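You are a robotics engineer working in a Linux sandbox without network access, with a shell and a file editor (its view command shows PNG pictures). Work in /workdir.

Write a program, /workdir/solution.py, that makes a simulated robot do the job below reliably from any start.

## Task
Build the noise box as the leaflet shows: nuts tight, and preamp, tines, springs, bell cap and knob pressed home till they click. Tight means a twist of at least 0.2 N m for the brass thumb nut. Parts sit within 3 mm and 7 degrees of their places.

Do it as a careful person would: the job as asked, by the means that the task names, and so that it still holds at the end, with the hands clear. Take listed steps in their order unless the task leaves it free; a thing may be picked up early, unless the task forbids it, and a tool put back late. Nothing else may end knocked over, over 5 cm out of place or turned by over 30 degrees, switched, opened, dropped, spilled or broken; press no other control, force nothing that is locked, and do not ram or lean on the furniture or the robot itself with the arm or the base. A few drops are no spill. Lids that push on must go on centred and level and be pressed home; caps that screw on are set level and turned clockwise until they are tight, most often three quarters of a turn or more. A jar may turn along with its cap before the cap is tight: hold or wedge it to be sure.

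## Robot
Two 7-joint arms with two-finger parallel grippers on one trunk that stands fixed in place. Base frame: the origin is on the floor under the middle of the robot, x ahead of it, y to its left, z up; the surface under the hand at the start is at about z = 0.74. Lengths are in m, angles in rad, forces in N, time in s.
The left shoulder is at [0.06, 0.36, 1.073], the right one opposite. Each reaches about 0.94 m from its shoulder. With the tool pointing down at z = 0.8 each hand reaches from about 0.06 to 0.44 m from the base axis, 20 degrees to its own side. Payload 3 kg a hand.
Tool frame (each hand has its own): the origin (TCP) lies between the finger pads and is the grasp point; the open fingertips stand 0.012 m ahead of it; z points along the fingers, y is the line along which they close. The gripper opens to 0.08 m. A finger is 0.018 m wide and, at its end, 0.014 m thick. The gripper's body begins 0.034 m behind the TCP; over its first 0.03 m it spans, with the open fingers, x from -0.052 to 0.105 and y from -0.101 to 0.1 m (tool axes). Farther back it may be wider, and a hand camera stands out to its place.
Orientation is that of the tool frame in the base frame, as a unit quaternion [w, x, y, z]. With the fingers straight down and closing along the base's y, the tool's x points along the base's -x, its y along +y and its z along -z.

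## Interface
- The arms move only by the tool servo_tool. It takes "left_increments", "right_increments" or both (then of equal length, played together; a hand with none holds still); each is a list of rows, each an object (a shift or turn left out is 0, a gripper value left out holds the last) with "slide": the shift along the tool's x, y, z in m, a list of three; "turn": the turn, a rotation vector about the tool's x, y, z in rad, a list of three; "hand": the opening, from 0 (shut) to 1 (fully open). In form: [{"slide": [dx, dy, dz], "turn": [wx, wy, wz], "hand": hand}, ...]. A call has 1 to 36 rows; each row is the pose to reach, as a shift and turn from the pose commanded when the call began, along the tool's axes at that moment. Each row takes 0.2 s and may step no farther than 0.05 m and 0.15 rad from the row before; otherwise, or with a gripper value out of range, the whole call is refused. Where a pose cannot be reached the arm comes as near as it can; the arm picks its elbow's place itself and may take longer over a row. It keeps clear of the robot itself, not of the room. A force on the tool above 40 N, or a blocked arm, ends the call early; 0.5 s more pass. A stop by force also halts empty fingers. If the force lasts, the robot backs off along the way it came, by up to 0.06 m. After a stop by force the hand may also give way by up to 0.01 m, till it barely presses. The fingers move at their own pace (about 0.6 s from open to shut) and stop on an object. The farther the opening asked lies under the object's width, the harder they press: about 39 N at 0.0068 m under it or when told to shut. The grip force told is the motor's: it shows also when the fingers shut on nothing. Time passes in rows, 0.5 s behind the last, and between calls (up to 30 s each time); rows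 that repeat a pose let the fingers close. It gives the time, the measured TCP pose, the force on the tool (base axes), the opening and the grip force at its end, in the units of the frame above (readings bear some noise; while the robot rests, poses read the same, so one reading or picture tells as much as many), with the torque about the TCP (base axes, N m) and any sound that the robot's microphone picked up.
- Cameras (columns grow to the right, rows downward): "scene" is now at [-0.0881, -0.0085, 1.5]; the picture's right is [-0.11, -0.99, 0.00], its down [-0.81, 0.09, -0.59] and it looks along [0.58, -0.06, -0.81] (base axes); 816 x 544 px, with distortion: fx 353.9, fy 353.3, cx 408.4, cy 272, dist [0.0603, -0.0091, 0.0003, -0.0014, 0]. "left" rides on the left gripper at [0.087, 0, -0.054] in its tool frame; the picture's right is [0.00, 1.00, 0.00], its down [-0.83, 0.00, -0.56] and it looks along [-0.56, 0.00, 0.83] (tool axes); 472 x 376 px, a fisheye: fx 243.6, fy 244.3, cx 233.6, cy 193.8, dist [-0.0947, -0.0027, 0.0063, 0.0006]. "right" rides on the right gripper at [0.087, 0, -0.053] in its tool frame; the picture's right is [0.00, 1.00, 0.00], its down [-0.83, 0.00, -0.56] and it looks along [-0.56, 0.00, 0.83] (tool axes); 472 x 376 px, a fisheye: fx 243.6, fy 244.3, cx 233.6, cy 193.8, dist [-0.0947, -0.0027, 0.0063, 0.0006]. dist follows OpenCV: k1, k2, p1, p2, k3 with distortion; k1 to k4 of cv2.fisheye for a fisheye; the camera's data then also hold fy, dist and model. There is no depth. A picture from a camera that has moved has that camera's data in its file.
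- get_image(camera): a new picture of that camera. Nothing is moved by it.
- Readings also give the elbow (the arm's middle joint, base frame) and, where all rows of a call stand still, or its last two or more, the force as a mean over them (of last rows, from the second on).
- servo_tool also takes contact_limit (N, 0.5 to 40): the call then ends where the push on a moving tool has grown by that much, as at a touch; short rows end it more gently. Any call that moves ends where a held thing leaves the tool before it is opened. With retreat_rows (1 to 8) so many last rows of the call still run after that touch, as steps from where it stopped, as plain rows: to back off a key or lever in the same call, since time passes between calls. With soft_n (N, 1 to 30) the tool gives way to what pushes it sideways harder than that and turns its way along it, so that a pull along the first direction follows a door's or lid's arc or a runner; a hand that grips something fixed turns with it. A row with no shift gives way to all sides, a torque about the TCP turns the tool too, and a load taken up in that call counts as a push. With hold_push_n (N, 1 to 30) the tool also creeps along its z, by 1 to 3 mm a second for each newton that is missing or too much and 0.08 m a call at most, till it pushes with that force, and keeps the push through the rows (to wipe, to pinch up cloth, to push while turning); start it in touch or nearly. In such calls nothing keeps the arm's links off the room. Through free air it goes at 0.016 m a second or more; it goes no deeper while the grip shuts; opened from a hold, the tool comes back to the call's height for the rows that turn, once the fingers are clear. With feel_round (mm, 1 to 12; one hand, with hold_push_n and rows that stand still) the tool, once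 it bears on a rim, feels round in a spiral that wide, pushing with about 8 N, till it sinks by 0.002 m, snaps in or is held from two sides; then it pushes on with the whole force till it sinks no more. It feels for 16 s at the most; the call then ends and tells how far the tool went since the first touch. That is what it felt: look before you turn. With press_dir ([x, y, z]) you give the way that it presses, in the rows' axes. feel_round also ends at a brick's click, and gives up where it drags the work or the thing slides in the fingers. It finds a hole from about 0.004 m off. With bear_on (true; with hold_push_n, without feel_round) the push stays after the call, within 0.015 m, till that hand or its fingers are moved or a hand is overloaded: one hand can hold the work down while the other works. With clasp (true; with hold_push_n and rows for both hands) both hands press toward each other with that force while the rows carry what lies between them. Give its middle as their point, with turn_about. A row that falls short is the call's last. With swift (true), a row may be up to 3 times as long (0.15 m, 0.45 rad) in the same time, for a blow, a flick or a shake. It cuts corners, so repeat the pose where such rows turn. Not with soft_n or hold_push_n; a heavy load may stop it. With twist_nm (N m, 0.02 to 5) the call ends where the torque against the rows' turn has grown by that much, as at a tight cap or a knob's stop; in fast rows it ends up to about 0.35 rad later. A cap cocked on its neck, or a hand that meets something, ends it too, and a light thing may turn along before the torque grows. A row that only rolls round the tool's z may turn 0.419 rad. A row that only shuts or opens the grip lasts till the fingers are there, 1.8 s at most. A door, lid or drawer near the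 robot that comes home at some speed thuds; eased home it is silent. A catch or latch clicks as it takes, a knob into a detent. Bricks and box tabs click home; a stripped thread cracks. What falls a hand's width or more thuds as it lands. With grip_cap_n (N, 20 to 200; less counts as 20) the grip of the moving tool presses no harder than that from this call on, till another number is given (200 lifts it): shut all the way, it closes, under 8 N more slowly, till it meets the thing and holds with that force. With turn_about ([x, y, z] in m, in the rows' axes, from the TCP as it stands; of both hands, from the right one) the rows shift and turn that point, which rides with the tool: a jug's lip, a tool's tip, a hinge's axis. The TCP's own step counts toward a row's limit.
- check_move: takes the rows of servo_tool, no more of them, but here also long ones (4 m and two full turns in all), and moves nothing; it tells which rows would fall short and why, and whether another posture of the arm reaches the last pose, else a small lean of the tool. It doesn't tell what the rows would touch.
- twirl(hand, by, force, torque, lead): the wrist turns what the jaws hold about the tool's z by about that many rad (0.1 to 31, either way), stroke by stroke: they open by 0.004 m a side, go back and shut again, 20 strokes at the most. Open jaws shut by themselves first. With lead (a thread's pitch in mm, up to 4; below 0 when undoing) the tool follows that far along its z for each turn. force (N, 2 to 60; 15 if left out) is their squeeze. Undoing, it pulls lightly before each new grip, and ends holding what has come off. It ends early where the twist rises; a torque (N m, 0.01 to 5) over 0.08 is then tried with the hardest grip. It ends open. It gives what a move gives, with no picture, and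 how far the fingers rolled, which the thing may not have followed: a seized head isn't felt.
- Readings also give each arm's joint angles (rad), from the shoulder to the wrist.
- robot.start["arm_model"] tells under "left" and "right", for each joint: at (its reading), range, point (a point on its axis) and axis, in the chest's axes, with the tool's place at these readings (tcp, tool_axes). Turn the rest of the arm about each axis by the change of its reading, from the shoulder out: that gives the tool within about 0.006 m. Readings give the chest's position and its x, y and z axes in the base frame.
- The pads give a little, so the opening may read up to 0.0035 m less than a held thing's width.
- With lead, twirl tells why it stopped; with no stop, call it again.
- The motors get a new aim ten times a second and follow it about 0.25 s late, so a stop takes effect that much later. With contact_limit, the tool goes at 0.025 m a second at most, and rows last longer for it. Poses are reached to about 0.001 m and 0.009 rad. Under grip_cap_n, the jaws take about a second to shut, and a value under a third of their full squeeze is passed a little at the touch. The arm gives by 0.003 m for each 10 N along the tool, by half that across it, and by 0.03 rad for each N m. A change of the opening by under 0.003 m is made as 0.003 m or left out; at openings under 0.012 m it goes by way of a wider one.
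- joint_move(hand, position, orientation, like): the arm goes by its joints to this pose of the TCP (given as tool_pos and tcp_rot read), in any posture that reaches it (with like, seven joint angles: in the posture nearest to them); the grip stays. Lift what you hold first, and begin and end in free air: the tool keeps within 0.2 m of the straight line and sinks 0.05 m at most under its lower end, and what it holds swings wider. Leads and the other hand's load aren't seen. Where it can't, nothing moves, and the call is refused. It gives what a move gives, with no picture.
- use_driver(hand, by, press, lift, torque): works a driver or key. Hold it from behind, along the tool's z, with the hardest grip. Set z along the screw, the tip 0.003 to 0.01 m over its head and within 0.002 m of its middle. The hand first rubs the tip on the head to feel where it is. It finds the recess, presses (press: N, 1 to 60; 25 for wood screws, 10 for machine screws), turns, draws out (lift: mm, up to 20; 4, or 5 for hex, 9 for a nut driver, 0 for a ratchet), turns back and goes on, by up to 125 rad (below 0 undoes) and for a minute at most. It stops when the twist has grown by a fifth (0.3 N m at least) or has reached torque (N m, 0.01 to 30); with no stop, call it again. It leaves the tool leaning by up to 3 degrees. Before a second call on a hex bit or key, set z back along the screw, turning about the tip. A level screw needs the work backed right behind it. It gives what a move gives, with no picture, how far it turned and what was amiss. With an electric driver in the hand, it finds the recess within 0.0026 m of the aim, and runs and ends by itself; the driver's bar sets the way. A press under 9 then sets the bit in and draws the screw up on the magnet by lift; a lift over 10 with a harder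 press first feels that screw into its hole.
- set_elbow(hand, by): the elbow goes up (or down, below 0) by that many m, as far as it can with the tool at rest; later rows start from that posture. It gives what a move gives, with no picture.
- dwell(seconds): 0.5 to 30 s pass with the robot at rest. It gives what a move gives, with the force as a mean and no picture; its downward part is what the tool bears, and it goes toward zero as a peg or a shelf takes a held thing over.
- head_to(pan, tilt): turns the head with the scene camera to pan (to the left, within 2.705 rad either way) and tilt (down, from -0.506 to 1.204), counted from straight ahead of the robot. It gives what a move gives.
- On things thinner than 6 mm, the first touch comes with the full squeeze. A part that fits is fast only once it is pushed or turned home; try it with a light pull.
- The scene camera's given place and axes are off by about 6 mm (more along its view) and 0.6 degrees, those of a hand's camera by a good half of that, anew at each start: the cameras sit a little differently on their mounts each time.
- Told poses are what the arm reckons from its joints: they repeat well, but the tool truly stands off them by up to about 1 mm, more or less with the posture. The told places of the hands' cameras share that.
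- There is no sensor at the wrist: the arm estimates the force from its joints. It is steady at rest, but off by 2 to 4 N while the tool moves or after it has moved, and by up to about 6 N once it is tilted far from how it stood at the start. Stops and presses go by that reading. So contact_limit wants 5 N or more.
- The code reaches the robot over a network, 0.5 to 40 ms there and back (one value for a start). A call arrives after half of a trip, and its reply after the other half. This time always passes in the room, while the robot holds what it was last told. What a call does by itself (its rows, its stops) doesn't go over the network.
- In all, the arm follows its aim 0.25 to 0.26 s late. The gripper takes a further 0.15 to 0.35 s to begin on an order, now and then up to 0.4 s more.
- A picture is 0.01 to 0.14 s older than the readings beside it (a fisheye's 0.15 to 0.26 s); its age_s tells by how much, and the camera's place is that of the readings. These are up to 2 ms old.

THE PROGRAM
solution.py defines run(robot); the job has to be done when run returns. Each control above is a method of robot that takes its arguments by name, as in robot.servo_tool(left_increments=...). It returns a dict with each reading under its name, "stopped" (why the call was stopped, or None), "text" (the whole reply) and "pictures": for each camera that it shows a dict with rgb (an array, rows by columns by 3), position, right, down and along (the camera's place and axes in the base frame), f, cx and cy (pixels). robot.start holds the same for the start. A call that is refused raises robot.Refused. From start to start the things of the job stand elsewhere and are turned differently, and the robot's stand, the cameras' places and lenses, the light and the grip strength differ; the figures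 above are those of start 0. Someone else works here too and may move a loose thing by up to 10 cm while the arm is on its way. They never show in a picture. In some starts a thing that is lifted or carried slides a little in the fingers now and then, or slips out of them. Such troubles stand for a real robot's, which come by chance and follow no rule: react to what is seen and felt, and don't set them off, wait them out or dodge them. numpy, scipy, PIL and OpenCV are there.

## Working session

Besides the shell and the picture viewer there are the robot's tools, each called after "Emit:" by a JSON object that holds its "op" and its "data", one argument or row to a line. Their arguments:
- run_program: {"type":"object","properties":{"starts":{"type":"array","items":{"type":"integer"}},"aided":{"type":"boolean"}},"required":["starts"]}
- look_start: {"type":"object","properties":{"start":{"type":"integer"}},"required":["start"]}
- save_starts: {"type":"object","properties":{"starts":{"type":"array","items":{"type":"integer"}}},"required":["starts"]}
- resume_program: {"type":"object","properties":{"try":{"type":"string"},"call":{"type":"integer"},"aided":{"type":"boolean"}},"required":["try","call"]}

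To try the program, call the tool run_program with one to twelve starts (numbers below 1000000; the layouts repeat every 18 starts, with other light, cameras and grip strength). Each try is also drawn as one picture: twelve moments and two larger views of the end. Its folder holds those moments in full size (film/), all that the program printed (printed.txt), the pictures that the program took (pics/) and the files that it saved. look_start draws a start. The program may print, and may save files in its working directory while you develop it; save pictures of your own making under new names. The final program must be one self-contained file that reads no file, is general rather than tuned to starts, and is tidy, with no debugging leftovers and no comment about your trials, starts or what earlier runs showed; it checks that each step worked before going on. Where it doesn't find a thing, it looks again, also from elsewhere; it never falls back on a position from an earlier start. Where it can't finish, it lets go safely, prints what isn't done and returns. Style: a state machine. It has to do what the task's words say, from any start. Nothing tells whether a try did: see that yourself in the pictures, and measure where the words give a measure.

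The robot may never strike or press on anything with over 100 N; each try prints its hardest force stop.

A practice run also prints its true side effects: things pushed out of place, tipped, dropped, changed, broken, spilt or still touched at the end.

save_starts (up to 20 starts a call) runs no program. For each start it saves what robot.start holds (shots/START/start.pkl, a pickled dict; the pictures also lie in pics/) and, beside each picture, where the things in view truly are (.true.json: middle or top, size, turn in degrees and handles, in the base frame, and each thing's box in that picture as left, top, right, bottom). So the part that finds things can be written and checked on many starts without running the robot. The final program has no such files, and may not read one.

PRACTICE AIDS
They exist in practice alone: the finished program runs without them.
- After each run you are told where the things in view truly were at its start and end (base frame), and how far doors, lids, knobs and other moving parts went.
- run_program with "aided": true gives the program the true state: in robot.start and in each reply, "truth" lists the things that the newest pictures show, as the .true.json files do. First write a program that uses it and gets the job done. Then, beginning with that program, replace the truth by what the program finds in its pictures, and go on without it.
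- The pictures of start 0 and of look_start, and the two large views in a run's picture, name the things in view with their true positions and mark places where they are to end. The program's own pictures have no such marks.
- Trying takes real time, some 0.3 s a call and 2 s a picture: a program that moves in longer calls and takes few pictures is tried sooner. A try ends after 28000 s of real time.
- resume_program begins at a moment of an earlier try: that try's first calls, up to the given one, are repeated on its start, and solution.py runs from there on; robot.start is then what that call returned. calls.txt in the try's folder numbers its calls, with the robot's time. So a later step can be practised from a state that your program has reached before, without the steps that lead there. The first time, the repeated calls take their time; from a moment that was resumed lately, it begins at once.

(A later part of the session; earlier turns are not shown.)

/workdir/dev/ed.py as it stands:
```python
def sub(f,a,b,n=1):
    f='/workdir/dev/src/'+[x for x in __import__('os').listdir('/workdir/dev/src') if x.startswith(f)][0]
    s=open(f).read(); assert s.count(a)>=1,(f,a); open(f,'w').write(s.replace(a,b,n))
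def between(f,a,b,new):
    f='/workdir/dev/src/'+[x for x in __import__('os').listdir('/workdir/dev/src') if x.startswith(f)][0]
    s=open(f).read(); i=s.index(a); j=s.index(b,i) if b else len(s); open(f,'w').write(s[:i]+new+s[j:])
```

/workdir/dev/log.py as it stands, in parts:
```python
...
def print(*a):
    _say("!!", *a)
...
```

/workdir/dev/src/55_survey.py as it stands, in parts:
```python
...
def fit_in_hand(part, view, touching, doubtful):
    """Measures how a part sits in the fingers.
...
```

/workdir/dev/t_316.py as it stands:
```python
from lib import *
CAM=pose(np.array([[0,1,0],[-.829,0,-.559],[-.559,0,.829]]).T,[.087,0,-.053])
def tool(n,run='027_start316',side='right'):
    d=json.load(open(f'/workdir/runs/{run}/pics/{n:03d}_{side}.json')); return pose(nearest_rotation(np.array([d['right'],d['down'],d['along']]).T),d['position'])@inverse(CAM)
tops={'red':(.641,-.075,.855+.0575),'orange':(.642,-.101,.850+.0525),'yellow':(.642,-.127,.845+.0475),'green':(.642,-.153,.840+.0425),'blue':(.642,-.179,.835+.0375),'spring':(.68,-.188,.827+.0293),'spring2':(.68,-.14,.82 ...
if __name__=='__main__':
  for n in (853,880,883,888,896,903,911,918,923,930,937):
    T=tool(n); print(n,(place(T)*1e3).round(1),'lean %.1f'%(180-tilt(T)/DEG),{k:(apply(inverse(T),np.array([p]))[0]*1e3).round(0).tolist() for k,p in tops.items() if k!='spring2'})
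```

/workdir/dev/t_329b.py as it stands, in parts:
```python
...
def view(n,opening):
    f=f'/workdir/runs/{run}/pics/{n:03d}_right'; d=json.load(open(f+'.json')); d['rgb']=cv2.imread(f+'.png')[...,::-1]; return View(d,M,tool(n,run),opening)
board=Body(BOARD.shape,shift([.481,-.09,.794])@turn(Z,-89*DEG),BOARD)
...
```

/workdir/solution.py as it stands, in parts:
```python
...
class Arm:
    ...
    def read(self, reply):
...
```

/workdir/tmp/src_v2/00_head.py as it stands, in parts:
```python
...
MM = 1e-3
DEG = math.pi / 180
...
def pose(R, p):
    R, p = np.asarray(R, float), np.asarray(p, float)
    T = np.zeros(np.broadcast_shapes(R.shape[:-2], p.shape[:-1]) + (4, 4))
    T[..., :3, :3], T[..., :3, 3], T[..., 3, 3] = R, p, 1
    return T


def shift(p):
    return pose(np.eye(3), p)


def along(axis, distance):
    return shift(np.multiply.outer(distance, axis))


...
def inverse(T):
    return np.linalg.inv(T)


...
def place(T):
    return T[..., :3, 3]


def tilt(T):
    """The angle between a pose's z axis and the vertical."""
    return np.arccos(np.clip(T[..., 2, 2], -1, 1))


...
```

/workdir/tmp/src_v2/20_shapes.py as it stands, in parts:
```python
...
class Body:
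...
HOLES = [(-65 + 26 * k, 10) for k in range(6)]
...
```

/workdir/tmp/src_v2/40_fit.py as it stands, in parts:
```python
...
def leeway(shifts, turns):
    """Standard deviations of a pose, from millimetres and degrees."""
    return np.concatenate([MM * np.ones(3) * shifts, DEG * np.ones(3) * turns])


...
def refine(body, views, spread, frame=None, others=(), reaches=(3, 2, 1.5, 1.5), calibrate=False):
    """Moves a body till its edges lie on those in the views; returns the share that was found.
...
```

```bash
cd /workdir; ls; ls dev/src; wc -l solution.py; cmp solution.py tmp/final_v3.py && echo same; grep -n "doubtful" dev/src/*.py
```

```text
dev
pics
runs
shots
solution.py
start0
tmp
00_head.py
10_kin.py
20_shapes.py
30_view.py
40_fit.py
42_search.py
50_terrain.py
52_kinds.py
55_survey.py
60_arm.py
70_plan.py
80_build.py
2190 solution.py
same
dev/src/55_survey.py:275:        chart, doubtful = self.chart(views, ground), []
dev/src/55_survey.py:292:                        doubtful.append((merit, body))
dev/src/55_survey.py:293:        for _, body in sorted(doubtful, key=lambda pair: -pair[0]):
dev/src/55_survey.py:309:def fit_in_hand(part, view, touching, doubtful):
dev/src/55_survey.py:313:    the picture clearly better, unless the grip is doubtful: then a long part is first taken to have swung.
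dev/src/55_survey.py:318:    steady, margin = 0.3 if tilt(part.pose) < 2 * DEG else 2, 0.06 if doubtful else 0.25
dev/src/55_survey.py:319:    if doubtful and touching and gap(place(part.pose), place(view.tool)) > 35 * MM and part.kind is not BOARD:
dev/src/80_build.py:344:        fit_in_hand(self.part, view, touching, doubtful=self.misses > 1)
```

```bash
cd /workdir; cat dev/src/55_survey.py; cat dev/t_329b.py; cat dev/build.sh
```

```text
# ---------------------------------------------------------------------------------------- world

SURE, LIKELY, PLAUSIBLE, IN_SIGHT = 1.6, 1.4, 1.15, 0.4


class Chart:
    """Views laid onto the table round a frame, to spot things by their colours."""

    CELL = 2.5 * MM

    def __init__(self, views, frame, x, y, ground=None):
        across, away = np.meshgrid(np.arange(*x, self.CELL), np.arange(*y, self.CELL))
        self.points, self.views, self.sheets = apply(frame, np.dstack([across, away, 0 * away])), views, {}
        if ground is not None:
            self.points[..., 2] -= ground.above(self.points, 0)

    def lay(self, height):
        """Each view with its pixels and their weights, at that height over the chart."""
        if height not in self.sheets:
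            points, self.sheets[height] = self.points + height * Z, []
            for view in self.views:
                pixels, eye = view.project(points).astype(np.float32), place(view.pose)
                weight = sample(view.mask, pixels) * (eye[2] - points[..., 2]) ** 5 / gap(points, eye) ** 7
                self.sheets[height].append((view, pixels, weight.astype(np.float32)))
        return self.sheets[height]

    def likeness(self, paint, height, known=()):
        """A paint's likeness, averaged over the views, leaving out the known bodies."""
        total, weights = 0.0, 1e-3
        for view, pixels, weight in self.lay(height):
            match = likeness(view.image_for(paint), paint)
            for body in known:
                tips = body.shape.tips - body.shape.centre
                outline = view.project(apply(body.frame, tips + 2.5 * MM * unit(tips)))
                cv2.fillConvexPoly(match, cv2.convexHull(outline.round().astype(np.int32)), 0)
            total, weights = total + weight * sample(match, pixels), weights + weight
        return total / weights

    def spot(self, kind, signs, known, count):
        """Where signs of a kind show most strongly."""
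        seeds = []
        for *paints, height in signs:
            strength = 1.0
            for paint in paints:
                match = self.likeness(paint, height * MM, known)
                narrow, wide = (cv2.GaussianBlur(match, (0, 0), k * kind.size * MM / self.CELL) for k in (0.28, 0.8))
                patch = cv2.morphologyEx(narrow, cv2.MORPH_TOPHAT, np.ones((1, kind.size + 16), np.uint8))
                strength = strength * np.minimum(narrow - wide, patch).clip(0) ** (1 / len(paints))
            for rank in range(count):
                if strength.max() > 0.03:
                    peak = self.points[np.unravel_index(strength.argmax(), strength.shape)]
                    seeds.append((rank, peak + kind.height * MM * Z))
                    strength[gap(self.points, peak) < kind.size * MM] = 0
        return [seed for _, seed in sorted(seeds, key=lambda pair: pair[0])]

    def mat(self):
        """The pose of the mat, x to the right and y away, or None if too little of it shows."""
        blue = cv2.morphologyEx((self.likeness("mat", 0.0) > 0.4).astype(np.uint8), cv2.MORPH_OPEN, np.ones((7, 7)))
        _, labels, stats, _ = cv2.connectedComponentsWithStats(blue)
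        patches = 1 + np.flatnonzero(stats[1:, cv2.CC_STAT_AREA] * self.CELL ** 2 > 0.01)
        points = self.points[np.isin(labels, patches)]
        if len(points) * self.CELL ** 2 < 0.08:
            return None
        middle, (length, width), angle = cv2.minAreaRect(points[:, :2].astype(np.float32))
        angle = (angle + 90 * (width > length)) % 180 - 180
        return shift([*middle, points[0, 2]]) @ turn(Z, angle * DEG) if max(length, width) > 0.7 else None


def best_views(point, views, bodies, count=3):
    """The views that show a point from nearby and with nothing in between."""
    clear = [view for view in views if view.shows(point[None])[0]
             and not any(hidden(point[None], place(view.pose), body, 0)[0] for body in bodies)]
    return sorted(clear, key=lambda view: gap(place(view.pose), point))[:count]


class Finder:
    """Finds how a thing of some kind lies on the ground."""

    def __init__(self, kind, ground, views, others=()):
        self.kind, self.shape, self.ground, self.views, self.others = kind, kind.shape, ground, views, others

    def footing(self, poses):
        """How high each pose floats over where it would rest, and whether the ground is flat there."""
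        tips = apply(poses, self.shape.tips)
        clearance = self.ground.above(tips, 0)
        low, high = MM * np.multiply.outer(self.kind.raised, tilt(poses) < 45 * DEG)
        lowest = clearance.min(-1)
        flat = np.ptp(tips[..., 2] - self.ground.above(tips, 4), axis=-1) + np.ptp(tips[..., 2] - clearance, axis=-1)
        return lowest - np.clip(lowest, low, high), (flat < 2 * MM) & (high == low)

    def oddness(self, poses):
        afloat, flat = self.footing(poses)
        slant = np.abs((tilt(poses) + math.pi / 4) % (math.pi / 2) - math.pi / 4) * flat
        return (0.4 * np.clip((np.abs(afloat) - MM) / (8 * MM), 0, 1) + 0.3 * np.minimum(slant / (15 * DEG), 1)
                + 0.1 * np.clip(-afloat / MM - 1, 0, 1) + 0.05 * (tilt(poses) > 125 * DEG))

    def guesses(self, seed, scatter, lying, count=600):
        """Random poses on the ground with the sign near the seed: lying, or else level, leaning or upside down."""
        first, second = DICE.uniform(0, math.tau, (2, count))
        if lying:
            lean, second = math.pi / 2 + DICE.normal(0, 8 * DEG, count), second - second % (math.pi / 2)
        else:
            way = DICE.integers(0, 4 + self.kind.tumbles, count) // 2
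            lean = np.choose(way, [0, self.kind.lean * DEG * DICE.random(count), math.pi])
        poses = shift(seed + DICE.normal(0, scatter, (count, 3))) @ turn(Z, first) @ turn(X, lean) @ turn(Z, second)
        poses = poses @ along(Z, -self.kind.height * MM)
        return along(Z, -self.footing(poses)[0]) @ poses

    def likely_poses(self, seed):
        width = 2.0 * MM + 0.05 * self.shape.radius
        spin = width / self.shape.radius / DEG
        sway = min(spin, self.kind.lean + 90 * self.kind.tumbles)
        freedom = leeway([width / MM, width / MM, min(width / MM, 2.5)], [sway, sway, spin]) * 0.8
        return [climb(self.shape, self.guesses(seed, 1.2 * width, lying), self.views, width, freedom,
                      shift(self.shape.centre), self.oddness)[0] for lying in (False, self.kind.tumbles)]

    def locate(self, seed, hints=()):
        """The likeliest body with its sign near the seed, and how convincing it is."""
        best, merit = None, -np.inf
        for _ in range(3):
            poses = [*self.likely_poses(seed), *hints]
            if self.kind.twin is not None:
                poses += [guess @ self.kind.twin for guess in poses]
            best, merit = max([(best, merit)] + [self.judge(guess) for guess in poses], key=lambda pair: pair[1])
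            if not 0.8 < merit < SURE:
                break
            seed, hints = place(best.pose @ along(Z, self.kind.height * MM)), ()
        for tell, change in self.kind.tells:
            if tell(best, self.views) < 0:
                best.pose = best.pose @ change
        return best, merit

    def judge(self, guess):
        """Fits a body closely, level if it may well stand so, and tells how convincing it is."""
        free = self.fit(guess, leeway(3, 5))
        if tilt(free[0].pose) > 40 * DEG or self.kind is BOARD:
            return free
        level = shift(free[0].centre) @ turn(Z, heading(free[0].pose)) @ shift(-self.shape.centre)
        level = self.fit(along(Z, -self.footing(level)[0]) @ level, leeway([3, 3, 0.5], [0.1, 0.1, 5]))
        return level if level[1] + 0.12 > free[1] or tilt(free[0].pose) < 3 * DEG else free

    def fit(self, guess, spread):
        body = Body(self.shape, guess, self.kind)
        share, poses = refine(body, self.views, spread, others=self.others), body.pose[None]
        return body, share + (resemblance(self.shape.sketch(), poses, self.views, 1.5 * MM) - self.oddness(poses))[0]


class World:
    """What is known of the bench and of the things on it."""

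    def __init__(self, mat):
        self.mat, self.bench = mat, Terrain.bench(mat, explored=False)
        self.case, self.leaflet = Body(CASE.shape, mat, CASE), None
        self.clutter, self.loose, self.fitted = [], [], []

    @property
    def assembly(self):
        return [self.case, *self.fitted]

    @property
    def host(self):
        """The part of the box that shows best."""
        return next((body for body in self.fitted if body.kind is BOARD), self.case)

    @property
    def bodies(self):
        return self.assembly + self.loose

    def bodies_but(self, body):
        return [other for other in self.bodies if other is not body]

    def ground(self):
        """What loose things may lie on."""
        return self.bench.plus(apply(body.pose, body.shape.cloud) for body in self.assembly)

    def terrain(self, without=None):
        """All that is in the way."""
        bodies = [body for body in [self.leaflet, *self.bodies] if body not in (None, without)]
        return self.bench.plus([apply(body.pose, body.shape.cloud) for body in bodies] + self.clutter)

    def chart(self, views, ground=None):
        return Chart(views, self.mat, (-0.58, 0.58), (-0.188, 0.29), ground)

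    def find_box(self, views, count=2500):
        """Finds the box anew, wherever it stands on the mat."""
        host = self.host
        spots = apply(self.mat, DICE.uniform([-0.25, -0.12, 0], [0.25, 0.12, 0], (count, 3)))
        spots[:, 2] = host.pose[2, 3]
        poses = shift(spots) @ turn(Z, heading(host.pose) + DICE.uniform(-30, 30, count) * DEG)
        for width in (12, 4):
            freedom = leeway([width, width, 2], [0, 0, width / 3])
            poses = climb(host.shape, poses, views, width * MM, freedom, np.eye(4))
        self.move_box(shift([*poses[0, :2, 3], host.pose[2, 3]]) @ turn(Z, heading(poses[0])))

    def move_box(self, host_pose):
        change = host_pose @ inverse(self.host.pose)
        for body in self.assembly:
            body.pose = change @ body.pose

    def explore(self, views):
        """Measures the mat, the leaflet, the loose things and the rack and battens."""
        level = along(Z, self.case.pose[2, 3] - self.mat[2, 3]) @ self.mat
        seen = Chart(views, level, (-0.5, 0.5), (-0.24, 0.24)).mat()
        mat = Body(MAT, level if seen is None else seen)
        refine(mat, views, leeway([5, 5, 0.1], [0.02, 0.02, 1]), others=[self.case], reaches=(4, 3, 2, 1.5))
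        self.mat, self.bench = mat.pose, Terrain.bench(mat.pose, explored=True)
        self.find_leaflet(views)
        self.find(LOOSE, views, self.bench, [self.case])
        chart = Chart(views, self.mat, (-0.395, 0.395), (-0.155, 0.155))
        wood = (chart.likeness("wood", 12 * MM, self.bodies) > 0.3).astype(np.uint8)
        points = chart.points[cv2.morphologyEx(wood, cv2.MORPH_OPEN, np.ones((2, 2))) > 0]
        self.clutter.append(points + 18 * MM * Z)

    def find_leaflet(self, views):
        lean, count, found = turn(X, 60 * DEG), 1500, []
        likely = apply(self.mat @ along(Y, 0.27) @ lean, LEAFLET.hull[::200])
        views = sorted(views, key=lambda view: -view.shows(likely).sum())[:4]
        for _ in range(4):
            feet = DICE.uniform([-0.12, 0.2, -MAT_THICKNESS], [0.12, 0.38, -MAT_THICKNESS], (count, 3))
            poses = self.mat @ shift(feet) @ turn(Z, DICE.uniform(-25, 25, count) * DEG) @ lean
            found.append(climb(LEAFLET, poses, views, 9 * MM, leeway([14, 8, 0], [0, 0, 2.5]), inverse(lean))[0])
        merits = resemblance(LEAFLET, np.array(found), views, 4 * MM)
        self.leaflet = Body(LEAFLET, found[merits.argmax()])

    def track(self, views, carried=()):
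        """Follows the box, which may slide, with all that it bears; returns the share that was found."""
        host, others = self.host, [*self.bodies_but(self.host), *carried]

        def fit(guess):
            seen, spread = Body(host.shape, guess), leeway([4, 4, 0.1], [0.02, 0.02, 2])
            return refine(seen, views, spread, None, others, (7, 5, 3, 2, 1.5, 1.5)), seen.pose

        share, found = fit(host.pose)
        if share < 0.62:
            freedom = leeway([4, 4, 0], [0, 0, 1.7])
            guesses = host.pose @ displacement(2 * freedom * DICE.normal(size=(600, 6)))
            rough = climb(host.shape, guesses, views, 3 * MM, freedom, np.eye(4))[0]
            again, moved = max(map(fit, rough @ along(X, MM * np.arange(-14, 15, 7))), key=lambda pair: pair[0])
            share, found = (again, moved) if again > share + 0.04 else (share, found)
        if share > IN_SIGHT:
            self.move_box(found)
        if host is not self.case:
            refine(self.case, views, leeway([0.4, 0.4, 0.02], [0.02, 0.02, 0.15]), None, [host, *others], (2, 1.5))
        return share

    def review(self, part, views):
        """Measures a part's neighbours anew, and looks for those that have gone or come."""
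        ground = self.ground()
        for body in self.loose[:]:
            near = best_views(body.centre, views, self.bodies_but(body))
            if body is not part and len(near) > 1 and gap(body.centre, part.centre) < 0.1 + body.shape.radius:
                seen, merit = Finder(body.kind, ground, near, self.bodies_but(body)).judge(body.pose)
                if merit > PLAUSIBLE:
                    body.pose = seen.pose
                elif merit < 0.8:
                    self.loose.remove(body)
                    self.find([body.kind], views, ground, self.assembly)

    def lookalikes(self):
        """The fitted parts that a loose one might be taken for."""
        return [body for body in self.fitted if body.kind is not BOARD]

    def footprint(self, board):
        """Room for the battens that the soundboard may have hidden."""
        points = apply(board.pose, board.shape.hull)
        return points * [1, 1, 0] + (self.mat[2, 3] + 9 * MM) * Z

    def missing(self, kind):
        return kind.count - sum(body.kind is kind for body in self.bodies)

    def find(self, kinds, views, ground, ignored, least=PLAUSIBLE):
        """Adds the missing things of some kinds that the views show, apart from ignored bodies."""
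        chart, doubtful = self.chart(views, ground), []

        def accept(body):
            if self.missing(body.kind) and not any(overlap(body, other) for other in self.loose + ignored):
                self.loose.append(body)

        for kind, signs in [(kind, kind.signs) for kind in kinds] + [(kind, [("odd", 10)]) for kind in kinds]:
            known = [self.leaflet, *self.loose, *ignored]
            for seed in chart.spot(kind, signs, known, self.missing(kind) + 7) if self.missing(kind) else ():
                near = best_views(seed, views, self.bodies)
                if near and self.missing(kind):
                    body, merit = Finder(kind, ground, near, self.bodies).locate(seed)
                    merit -= 0.45 * (MAT_PRINT.depth(apply(inverse(self.mat), body.centre[None]))[0] > 0)
                    merit -= 0.3 * (len(near) == 1)
                    if merit > SURE:
                        accept(body)
                    elif merit > least:
                        doubtful.append((merit, body))
        for _, body in sorted(doubtful, key=lambda pair: -pair[0]):
            accept(body)


def overlap(body, other):
    return max(b.shape.depth(apply(inverse(b.pose), apply(a.pose, a.shape.hull))).max()
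               for a, b in ((body, other), (other, body))) > 2.4 * MM or gap(body.centre, other.centre) < 12 * MM


def calibrate(case, views):
    """Fits a camera's mount together with the case, taking in one view after the other."""
    for count in range(2, len(views)):
        refine(case, views[:count], leeway([10, 10, 0.1], [0.02, 0.02, 3]), reaches=(9, 6, 4), calibrate=True)
    return refine(case, views, leeway([5, 5, 0.3], [0.02, 0.02, 2]), reaches=(7, 5, 4, 3, 2, 1.5), calibrate=True)


def fit_in_hand(part, view, touching, doubtful):
    """Measures how a part sits in the fingers.

    It may have slid down or, if touching, aside, and it may have swung. Either is believed only if it fits
    the picture clearly better, unless the grip is doubtful: then a long part is first taken to have swung.
    """
    closing, sketch = unit(view.tool[:3, 1] * [1, 1, 0]), part.shape.sketch()
    frame = pose(np.stack([np.cross(closing, Z), closing, Z], 1), place(view.tool @ along(Z, 5 * MM)))
    way, slides, shifts = (X, span(-4, 4, 0.5), [2, 1, 0.4]) if touching else (Z, span(-24, 12, 1), [0.8, 1, 0.8])
    steady, margin = 0.3 if tilt(part.pose) < 2 * DEG else 2, 0.06 if doubtful else 0.25
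    if doubtful and touching and gap(place(part.pose), place(view.tool)) > 35 * MM and part.kind is not BOARD:
        shifts, steady = [0.6, 1, 0.4], 4

    def fit(slides, swings, sway):
        slide, swing = grid(slides, swings)
        poses = frame @ along(way, slide * MM) @ turn(Y, swing * DEG) @ inverse(frame) @ part.pose
        out_of_grip = apply(inverse(view.tool) @ poses, part.shape.tips)[..., 2].min(1) > 16 * MM
        body = Body(part.shape, poses[(resemblance(sketch, poses, [view], 1.5 * MM) - out_of_grip).argmax()])
        share = refine(body, [view], leeway(shifts, [0.3, sway, 0.5]), frame, reaches=(5, 4, 3, 2, 1.5, 1.5))
        return body.pose, share, share + resemblance(sketch, body.pose[None], [view], 1.5 * MM)[0]

    best, share, merit = fit([0], [0], steady)
    slid, slid_share, slid_merit = fit(slides, [0], steady)
    if slid_merit > merit + margin and not touching:
        best, share = slid, slid_share
    swung, swung_share, _ = fit(slides, span(-16, 16, 2), 2)
    part.pose = swung if swung_share > share + margin else best
from t_316 import *
run='028_start329'; M=Mount(); k=TINE[5]
def view(n,opening):
    f=f'/workdir/runs/{run}/pics/{n:03d}_right'; d=json.load(open(f+'.json')); d['rgb']=cv2.imread(f+'.png')[...,::-1]; return View(d,M,tool(n,run),opening)
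board=Body(BOARD.shape,shift([.481,-.09,.794])@turn(Z,-89*DEG),BOARD)
N=[int(os.path.basename(f).split('_')[0]) for f in sorted(glob.glob(f'/workdir/runs/{run}/pics/*_right.png'))]
V=[view(n,.02) for n in N if 560<n<1110 and gap(place(tool(n,run))[:2],[.481,-.09])<.11]
print(len(V),DECK)
board.pose=shift([.481,-.09,.749+DECK*MM])@turn(Z,-89*DEG)
print(calibrate(board,V[::2]),M.offset*1e3,place(board.pose),heading(board.pose)/DEG)
if __name__=='__main__':
  part=Body(k.shape,shift([.547,-.339,.752]),k); print(refine(part,[view(n,.016) for n in (746,749,754)],leeway([3,3,.3],[.05,.05,.01])),place(part.pose))
  held=inverse(along(Z,-.05)@tool(754,run))@part.pose; print('held',place(held)*1e3)
  ims=[]
  for n in (763,777,789,802,818,883,932):
    v=view(n,.004); b=Body(k.shape,v.tool@held); refine(board,[v],leeway([2,2,.1],[.02,.02,1]),None,[b]); seat=board.pose@shift(MM*np.array([*HOLES[5],3.5]))
    print(n,'unmoved foot',(place(inverse(seat)@b.pose)*1e3).round(1))
    closing=unit(v.tool[:3,1]*[1,1,0]); frame=pose(np.stack([np.cross(closing,Z),closing,Z],1),place(v.tool@along(Z,5*MM)))
    for sw in (-12,-8,-4,0,4,8,12):
        best=None
        for s in (-6,-3,0,3):
            c=Body(k.shape,frame@along(Z,s*MM)@turn(Y,sw*DEG)@inverse(frame)@v.tool@held); sh=refine(c,[v],leeway([1.5,1,1.5],[.3,.3,.5]),frame,reaches=(4,3,2,1.5,1.5)); r=resemblance(k.shape.sketch(),c.pose[None],[v],1.5*MM)[0]
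            if best is None or sh+r>best[0]+best[1]: best=(sh,r,c)
        c=best[2]; print('   ',sw,'share %.2f res %.2f'%best[:2],'foot',(place(inverse(seat)@c.pose)*1e3).round(1),'top in tool',(apply(inverse(v.tool)@c.pose,np.array([[0,0,.065]]))[0]*1e3).round(1))
    ims.append(overlay(v,[b,board],4,[b,board],(b.centre-.012*Z,190)))
  tile(ims,4,'a.png')
#!/bin/bash
# usage: dev/build.sh [extra files]  -> solution.py
cd /workdir; cat dev/src/*.py "$@" > solution.py
```

```bash
cd /workdir/dev; export OMP_NUM_THREADS=1 OPENBLAS_NUM_THREADS=1
python - <<'E'
from ed import *
sub('55','        shifts, steady = [0.6, 1, 0.4], 4\n','        slides, shifts, steady = [0], [0.6, 1, 0.4], 4\n')
E
./build.sh; cd /workdir; cat > dev/t_329c.py <<'E'
from t_329b import *
part=Body(k.shape,shift([.547,-.339,.752]),k); refine(part,[view(n,.016) for n in (746,749,754)],leeway([3,3,.3],[.05,.05,.01]))
held=inverse(along(Z,-.05)@tool(754,run))@part.pose
for n in (763,777,789,802,818,883,932):
    v=view(n,.004); b=Body(k.shape,v.tool@held,k); refine(board,[v],leeway([2,2,.1],[.02,.02,1]),None,[b]); seat=board.pose@shift(MM*np.array([*HOLES[5],3.5]))
    f0=(place(inverse(seat)@b.pose)*1e3).round(1)
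    fit_in_hand(b,v,True,True)
    print(n,f0,'->',(place(inverse(seat)@b.pose)*1e3).round(1),round(tilt(b.pose)/DEG,1))
E
cd dev; timeout 120 python t_329c.py; sed -n 300,420p src/80_build.py
```

```text
25 45.0
0.586397844450241 [ 4.551  1.609 -4.028  2.579  0.95  -1.904] [ 0.481 -0.089  0.795] -88.80333919797428
763 [-0.7 -1.1 39.3] -> [-0.2 -0.2 38.9] 0.7
777 [-1.   0.3 16. ] -> [ 1.7  0.8 16.2] 2.7
789 [ 0.1 -1.8 17. ] -> [ 2.8 -1.3 17.1] 2.9
802 [ 0.2 -1.1 17.8] -> [ 3.1 -0.7 18. ] 3.1
818 [-0.9 -1.1 40.4] -> [ 1.7 -1.  40.6] 2.6
883 [-2.2 -0.8 39.6] -> [ 1.5 -1.1 39.9] 3.8
932 [-2.1 -1.5 39.8] -> [ 2.4 -1.3 40.1] 4.5
    def hover_over_seat(self, held, width):
        """Brings the hand to where a part so held would hang over its seat; tells if it can get there."""
        kind, terrain = self.job.kind, self.world.terrain()
        square = turn(Z, kind.round * math.atan2(held[1, 0], held[1, 1]))  # takes in the spins that were planned for
        tools = spun(kind, self.seat, 10) @ square @ inverse(held)
        costs = terrain.crowding(tools, width, width + FINGER_GAP)
        cost, tool, q = self.arm.best_posture(tools, costs, terrain, HOVER)
        if cost < np.inf:
            self.hover(tool, q, terrain, self.waiting_height * MM)
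        return cost < np.inf

    def carry(self):
        self.check_hold()
        if self.hover_over_seat(self.held, self.width):
            return State.ALIGN
        self.setbacks += 1
        return State.SET_DOWN

    def set_down(self):
        """Puts the part on an open patch, or back on its battens or into its rack."""
        self.check_hold()
        kind, terrain = self.job.kind, self.world.terrain()
        if kind.raised[1] and tilt(self.origin) < 45 * DEG:
            tools = self.origin[None] @ inverse(self.held)
            cost, tool, q = self.arm.best_posture(tools, np.zeros(1), terrain, HOVER)
        else:
            cost, tool, q = plan_set_down(kind, self.held, self.width, self.arm, self.world)
        if cost == np.inf:
            raise Trouble("no place to set it down")
        self.hover(tool, q, terrain, 0.025)
        self.check_hold()
        self.arm.lower(0.027)
        self.let_go()
        return State.LOCATE

    # ---- fitting things

    def sight(self, touching=False):
        """Measures the host, and the part in the fingers, in one picture."""
        arm, view = self.arm, self.arm.look()
        self.check_hold()
        self.part.pose = arm.tool @ self.held
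        if self.job.kind is not BOARD:
            self.track(view, [self.part])
        fit_in_hand(self.part, view, touching, doubtful=self.misses > 1)
        self.held = inverse(arm.tool) @ self.part.pose

    def tool_over_seat(self, height):
        seat = self.seat
        if self.job.kind.round:
            seat = seat @ turn(Z, heading(inverse(seat) @ self.arm.tool @ self.held))
        return along(Z, height * MM) @ seat @ inverse(self.held)

    def align(self):
        for _ in range(3):
            self.sight()
            off = gap(place(self.arm.tool @ self.held)[:2], place(self.seat)[:2])
            if off < 1.5 * MM and tilt(self.arm.tool @ self.held) < 2 * DEG:
                break
            self.arm.go(self.tool_over_seat(self.waiting_height), step=0.01)
        return State.INSERT

    def insert(self):
        arm, job = self.arm, self.job
        for step in (4 * MM, 2 * MM):
            arm.go(self.tool_over_seat(job.entry + 3), step=step)
        arm.lower(self.height_left + 3 * MM)
        on_the_chamfer = self.height_left < (job.entry - 1) * MM
        if self.height_left > job.inside * MM and (on_the_chamfer or self.misses % 2) and job.kind is not BELL:
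            arm.press(10, feel_round=min(2 + self.misses / 2, 5.5))
        if self.height_left < job.inside * MM:
            for force in (22, 30, 30) if job.clicks else (14,):
                if not arm.clicked and (job.clicks or self.height_left > 1.5 * MM):
                    arm.press(force)
        self.check_hold()
        if arm.clicked if job.clicks else self.height_left < 2.5 * MM:
            self.let_go()
            return State.VERIFY
        self.misses += 1
        touching = self.height_left > job.stuck * MM
        if touching:
            self.held = inverse(arm.tool) @ along(Z, job.entry * MM - self.height_left) @ arm.tool @ self.held
            self.sight(touching=True)
        arm.rise((job.entry + 3) * MM - self.height_left, step=3 * MM)
        if self.misses < 4:
            if not touching:
                self.sight()
            return State.INSERT
        raise Trouble("it does not go in")

    def verify(self):
        """Checks that the part sits in its place now that it is let go."""
        if not self.arm.clicked and not self.sits(0.0):
            raise Trouble("it does not sit in its place")
        self.part.pose = self.seat
        self.world.loose.remove(self.part)
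        self.world.fitted.append(self.part)
        return State.TIGHTEN if self.job.kind is NUT else self.next_job()

    def sits(self, depth):
        """Whether pictures show the part on its seat, or by depth under it."""
        views = [self.arm.look()]
        for _ in range(2):
            self.world.track(views)
            seat = self.seat @ along(Z, -depth)
            body = Body(self.part.shape, seat)
            share = refine(body, views, leeway([0.7, 0.7, 3], [2, 2, 1]), others=self.world.bodies_but(self.part))
            off = inverse(seat) @ body.pose
            right_way = all(tell(body, views) >= 0 for tell, _ in self.job.kind.tells)
            if share > 0.4 and gap(place(off), 0) < 2.2 * MM and tilt(off) < 5 * DEG and right_way:
                return True
            views = self.look_closely(body)
        return False

    def tighten(self):
        """Turns a nut till the fingers slip on it, feels twice that it resists, and ends on a full twist."""
        arm, tool, q, sweep = plan_sweep(self.part, self.arms, self.world)
        self.arm, thread = arm, THREAD * math.tau + 0.8
        self.hover(tool, q, self.world.terrain(), opening=ROUND_THE_NUT)
        self.track(arm.look())
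        arm.go(pose(tool[:3, :3], [*self.seat[:2, 3], tool[2, 3]]), step=5 * MM, contact_limit=9)
```

```bash
cd /workdir; export OMP_NUM_THREADS=1 OPENBLAS_NUM_THREADS=1; cp solution.py tmp/final_v3.py; python -m pyflakes solution.py 2>&1 | head; python -c "import ast;ast.parse(open('solution.py').read())"; grep -n "def grid" -A4 solution.py
```

```text
python3.13: No module named pyflakes
102:def grid(*values):
103-    """Every combination of the values, as one flat array for each."""
104-    return [g.ravel() for g in np.meshgrid(*values, indexing="ij")]
105-
106-
```

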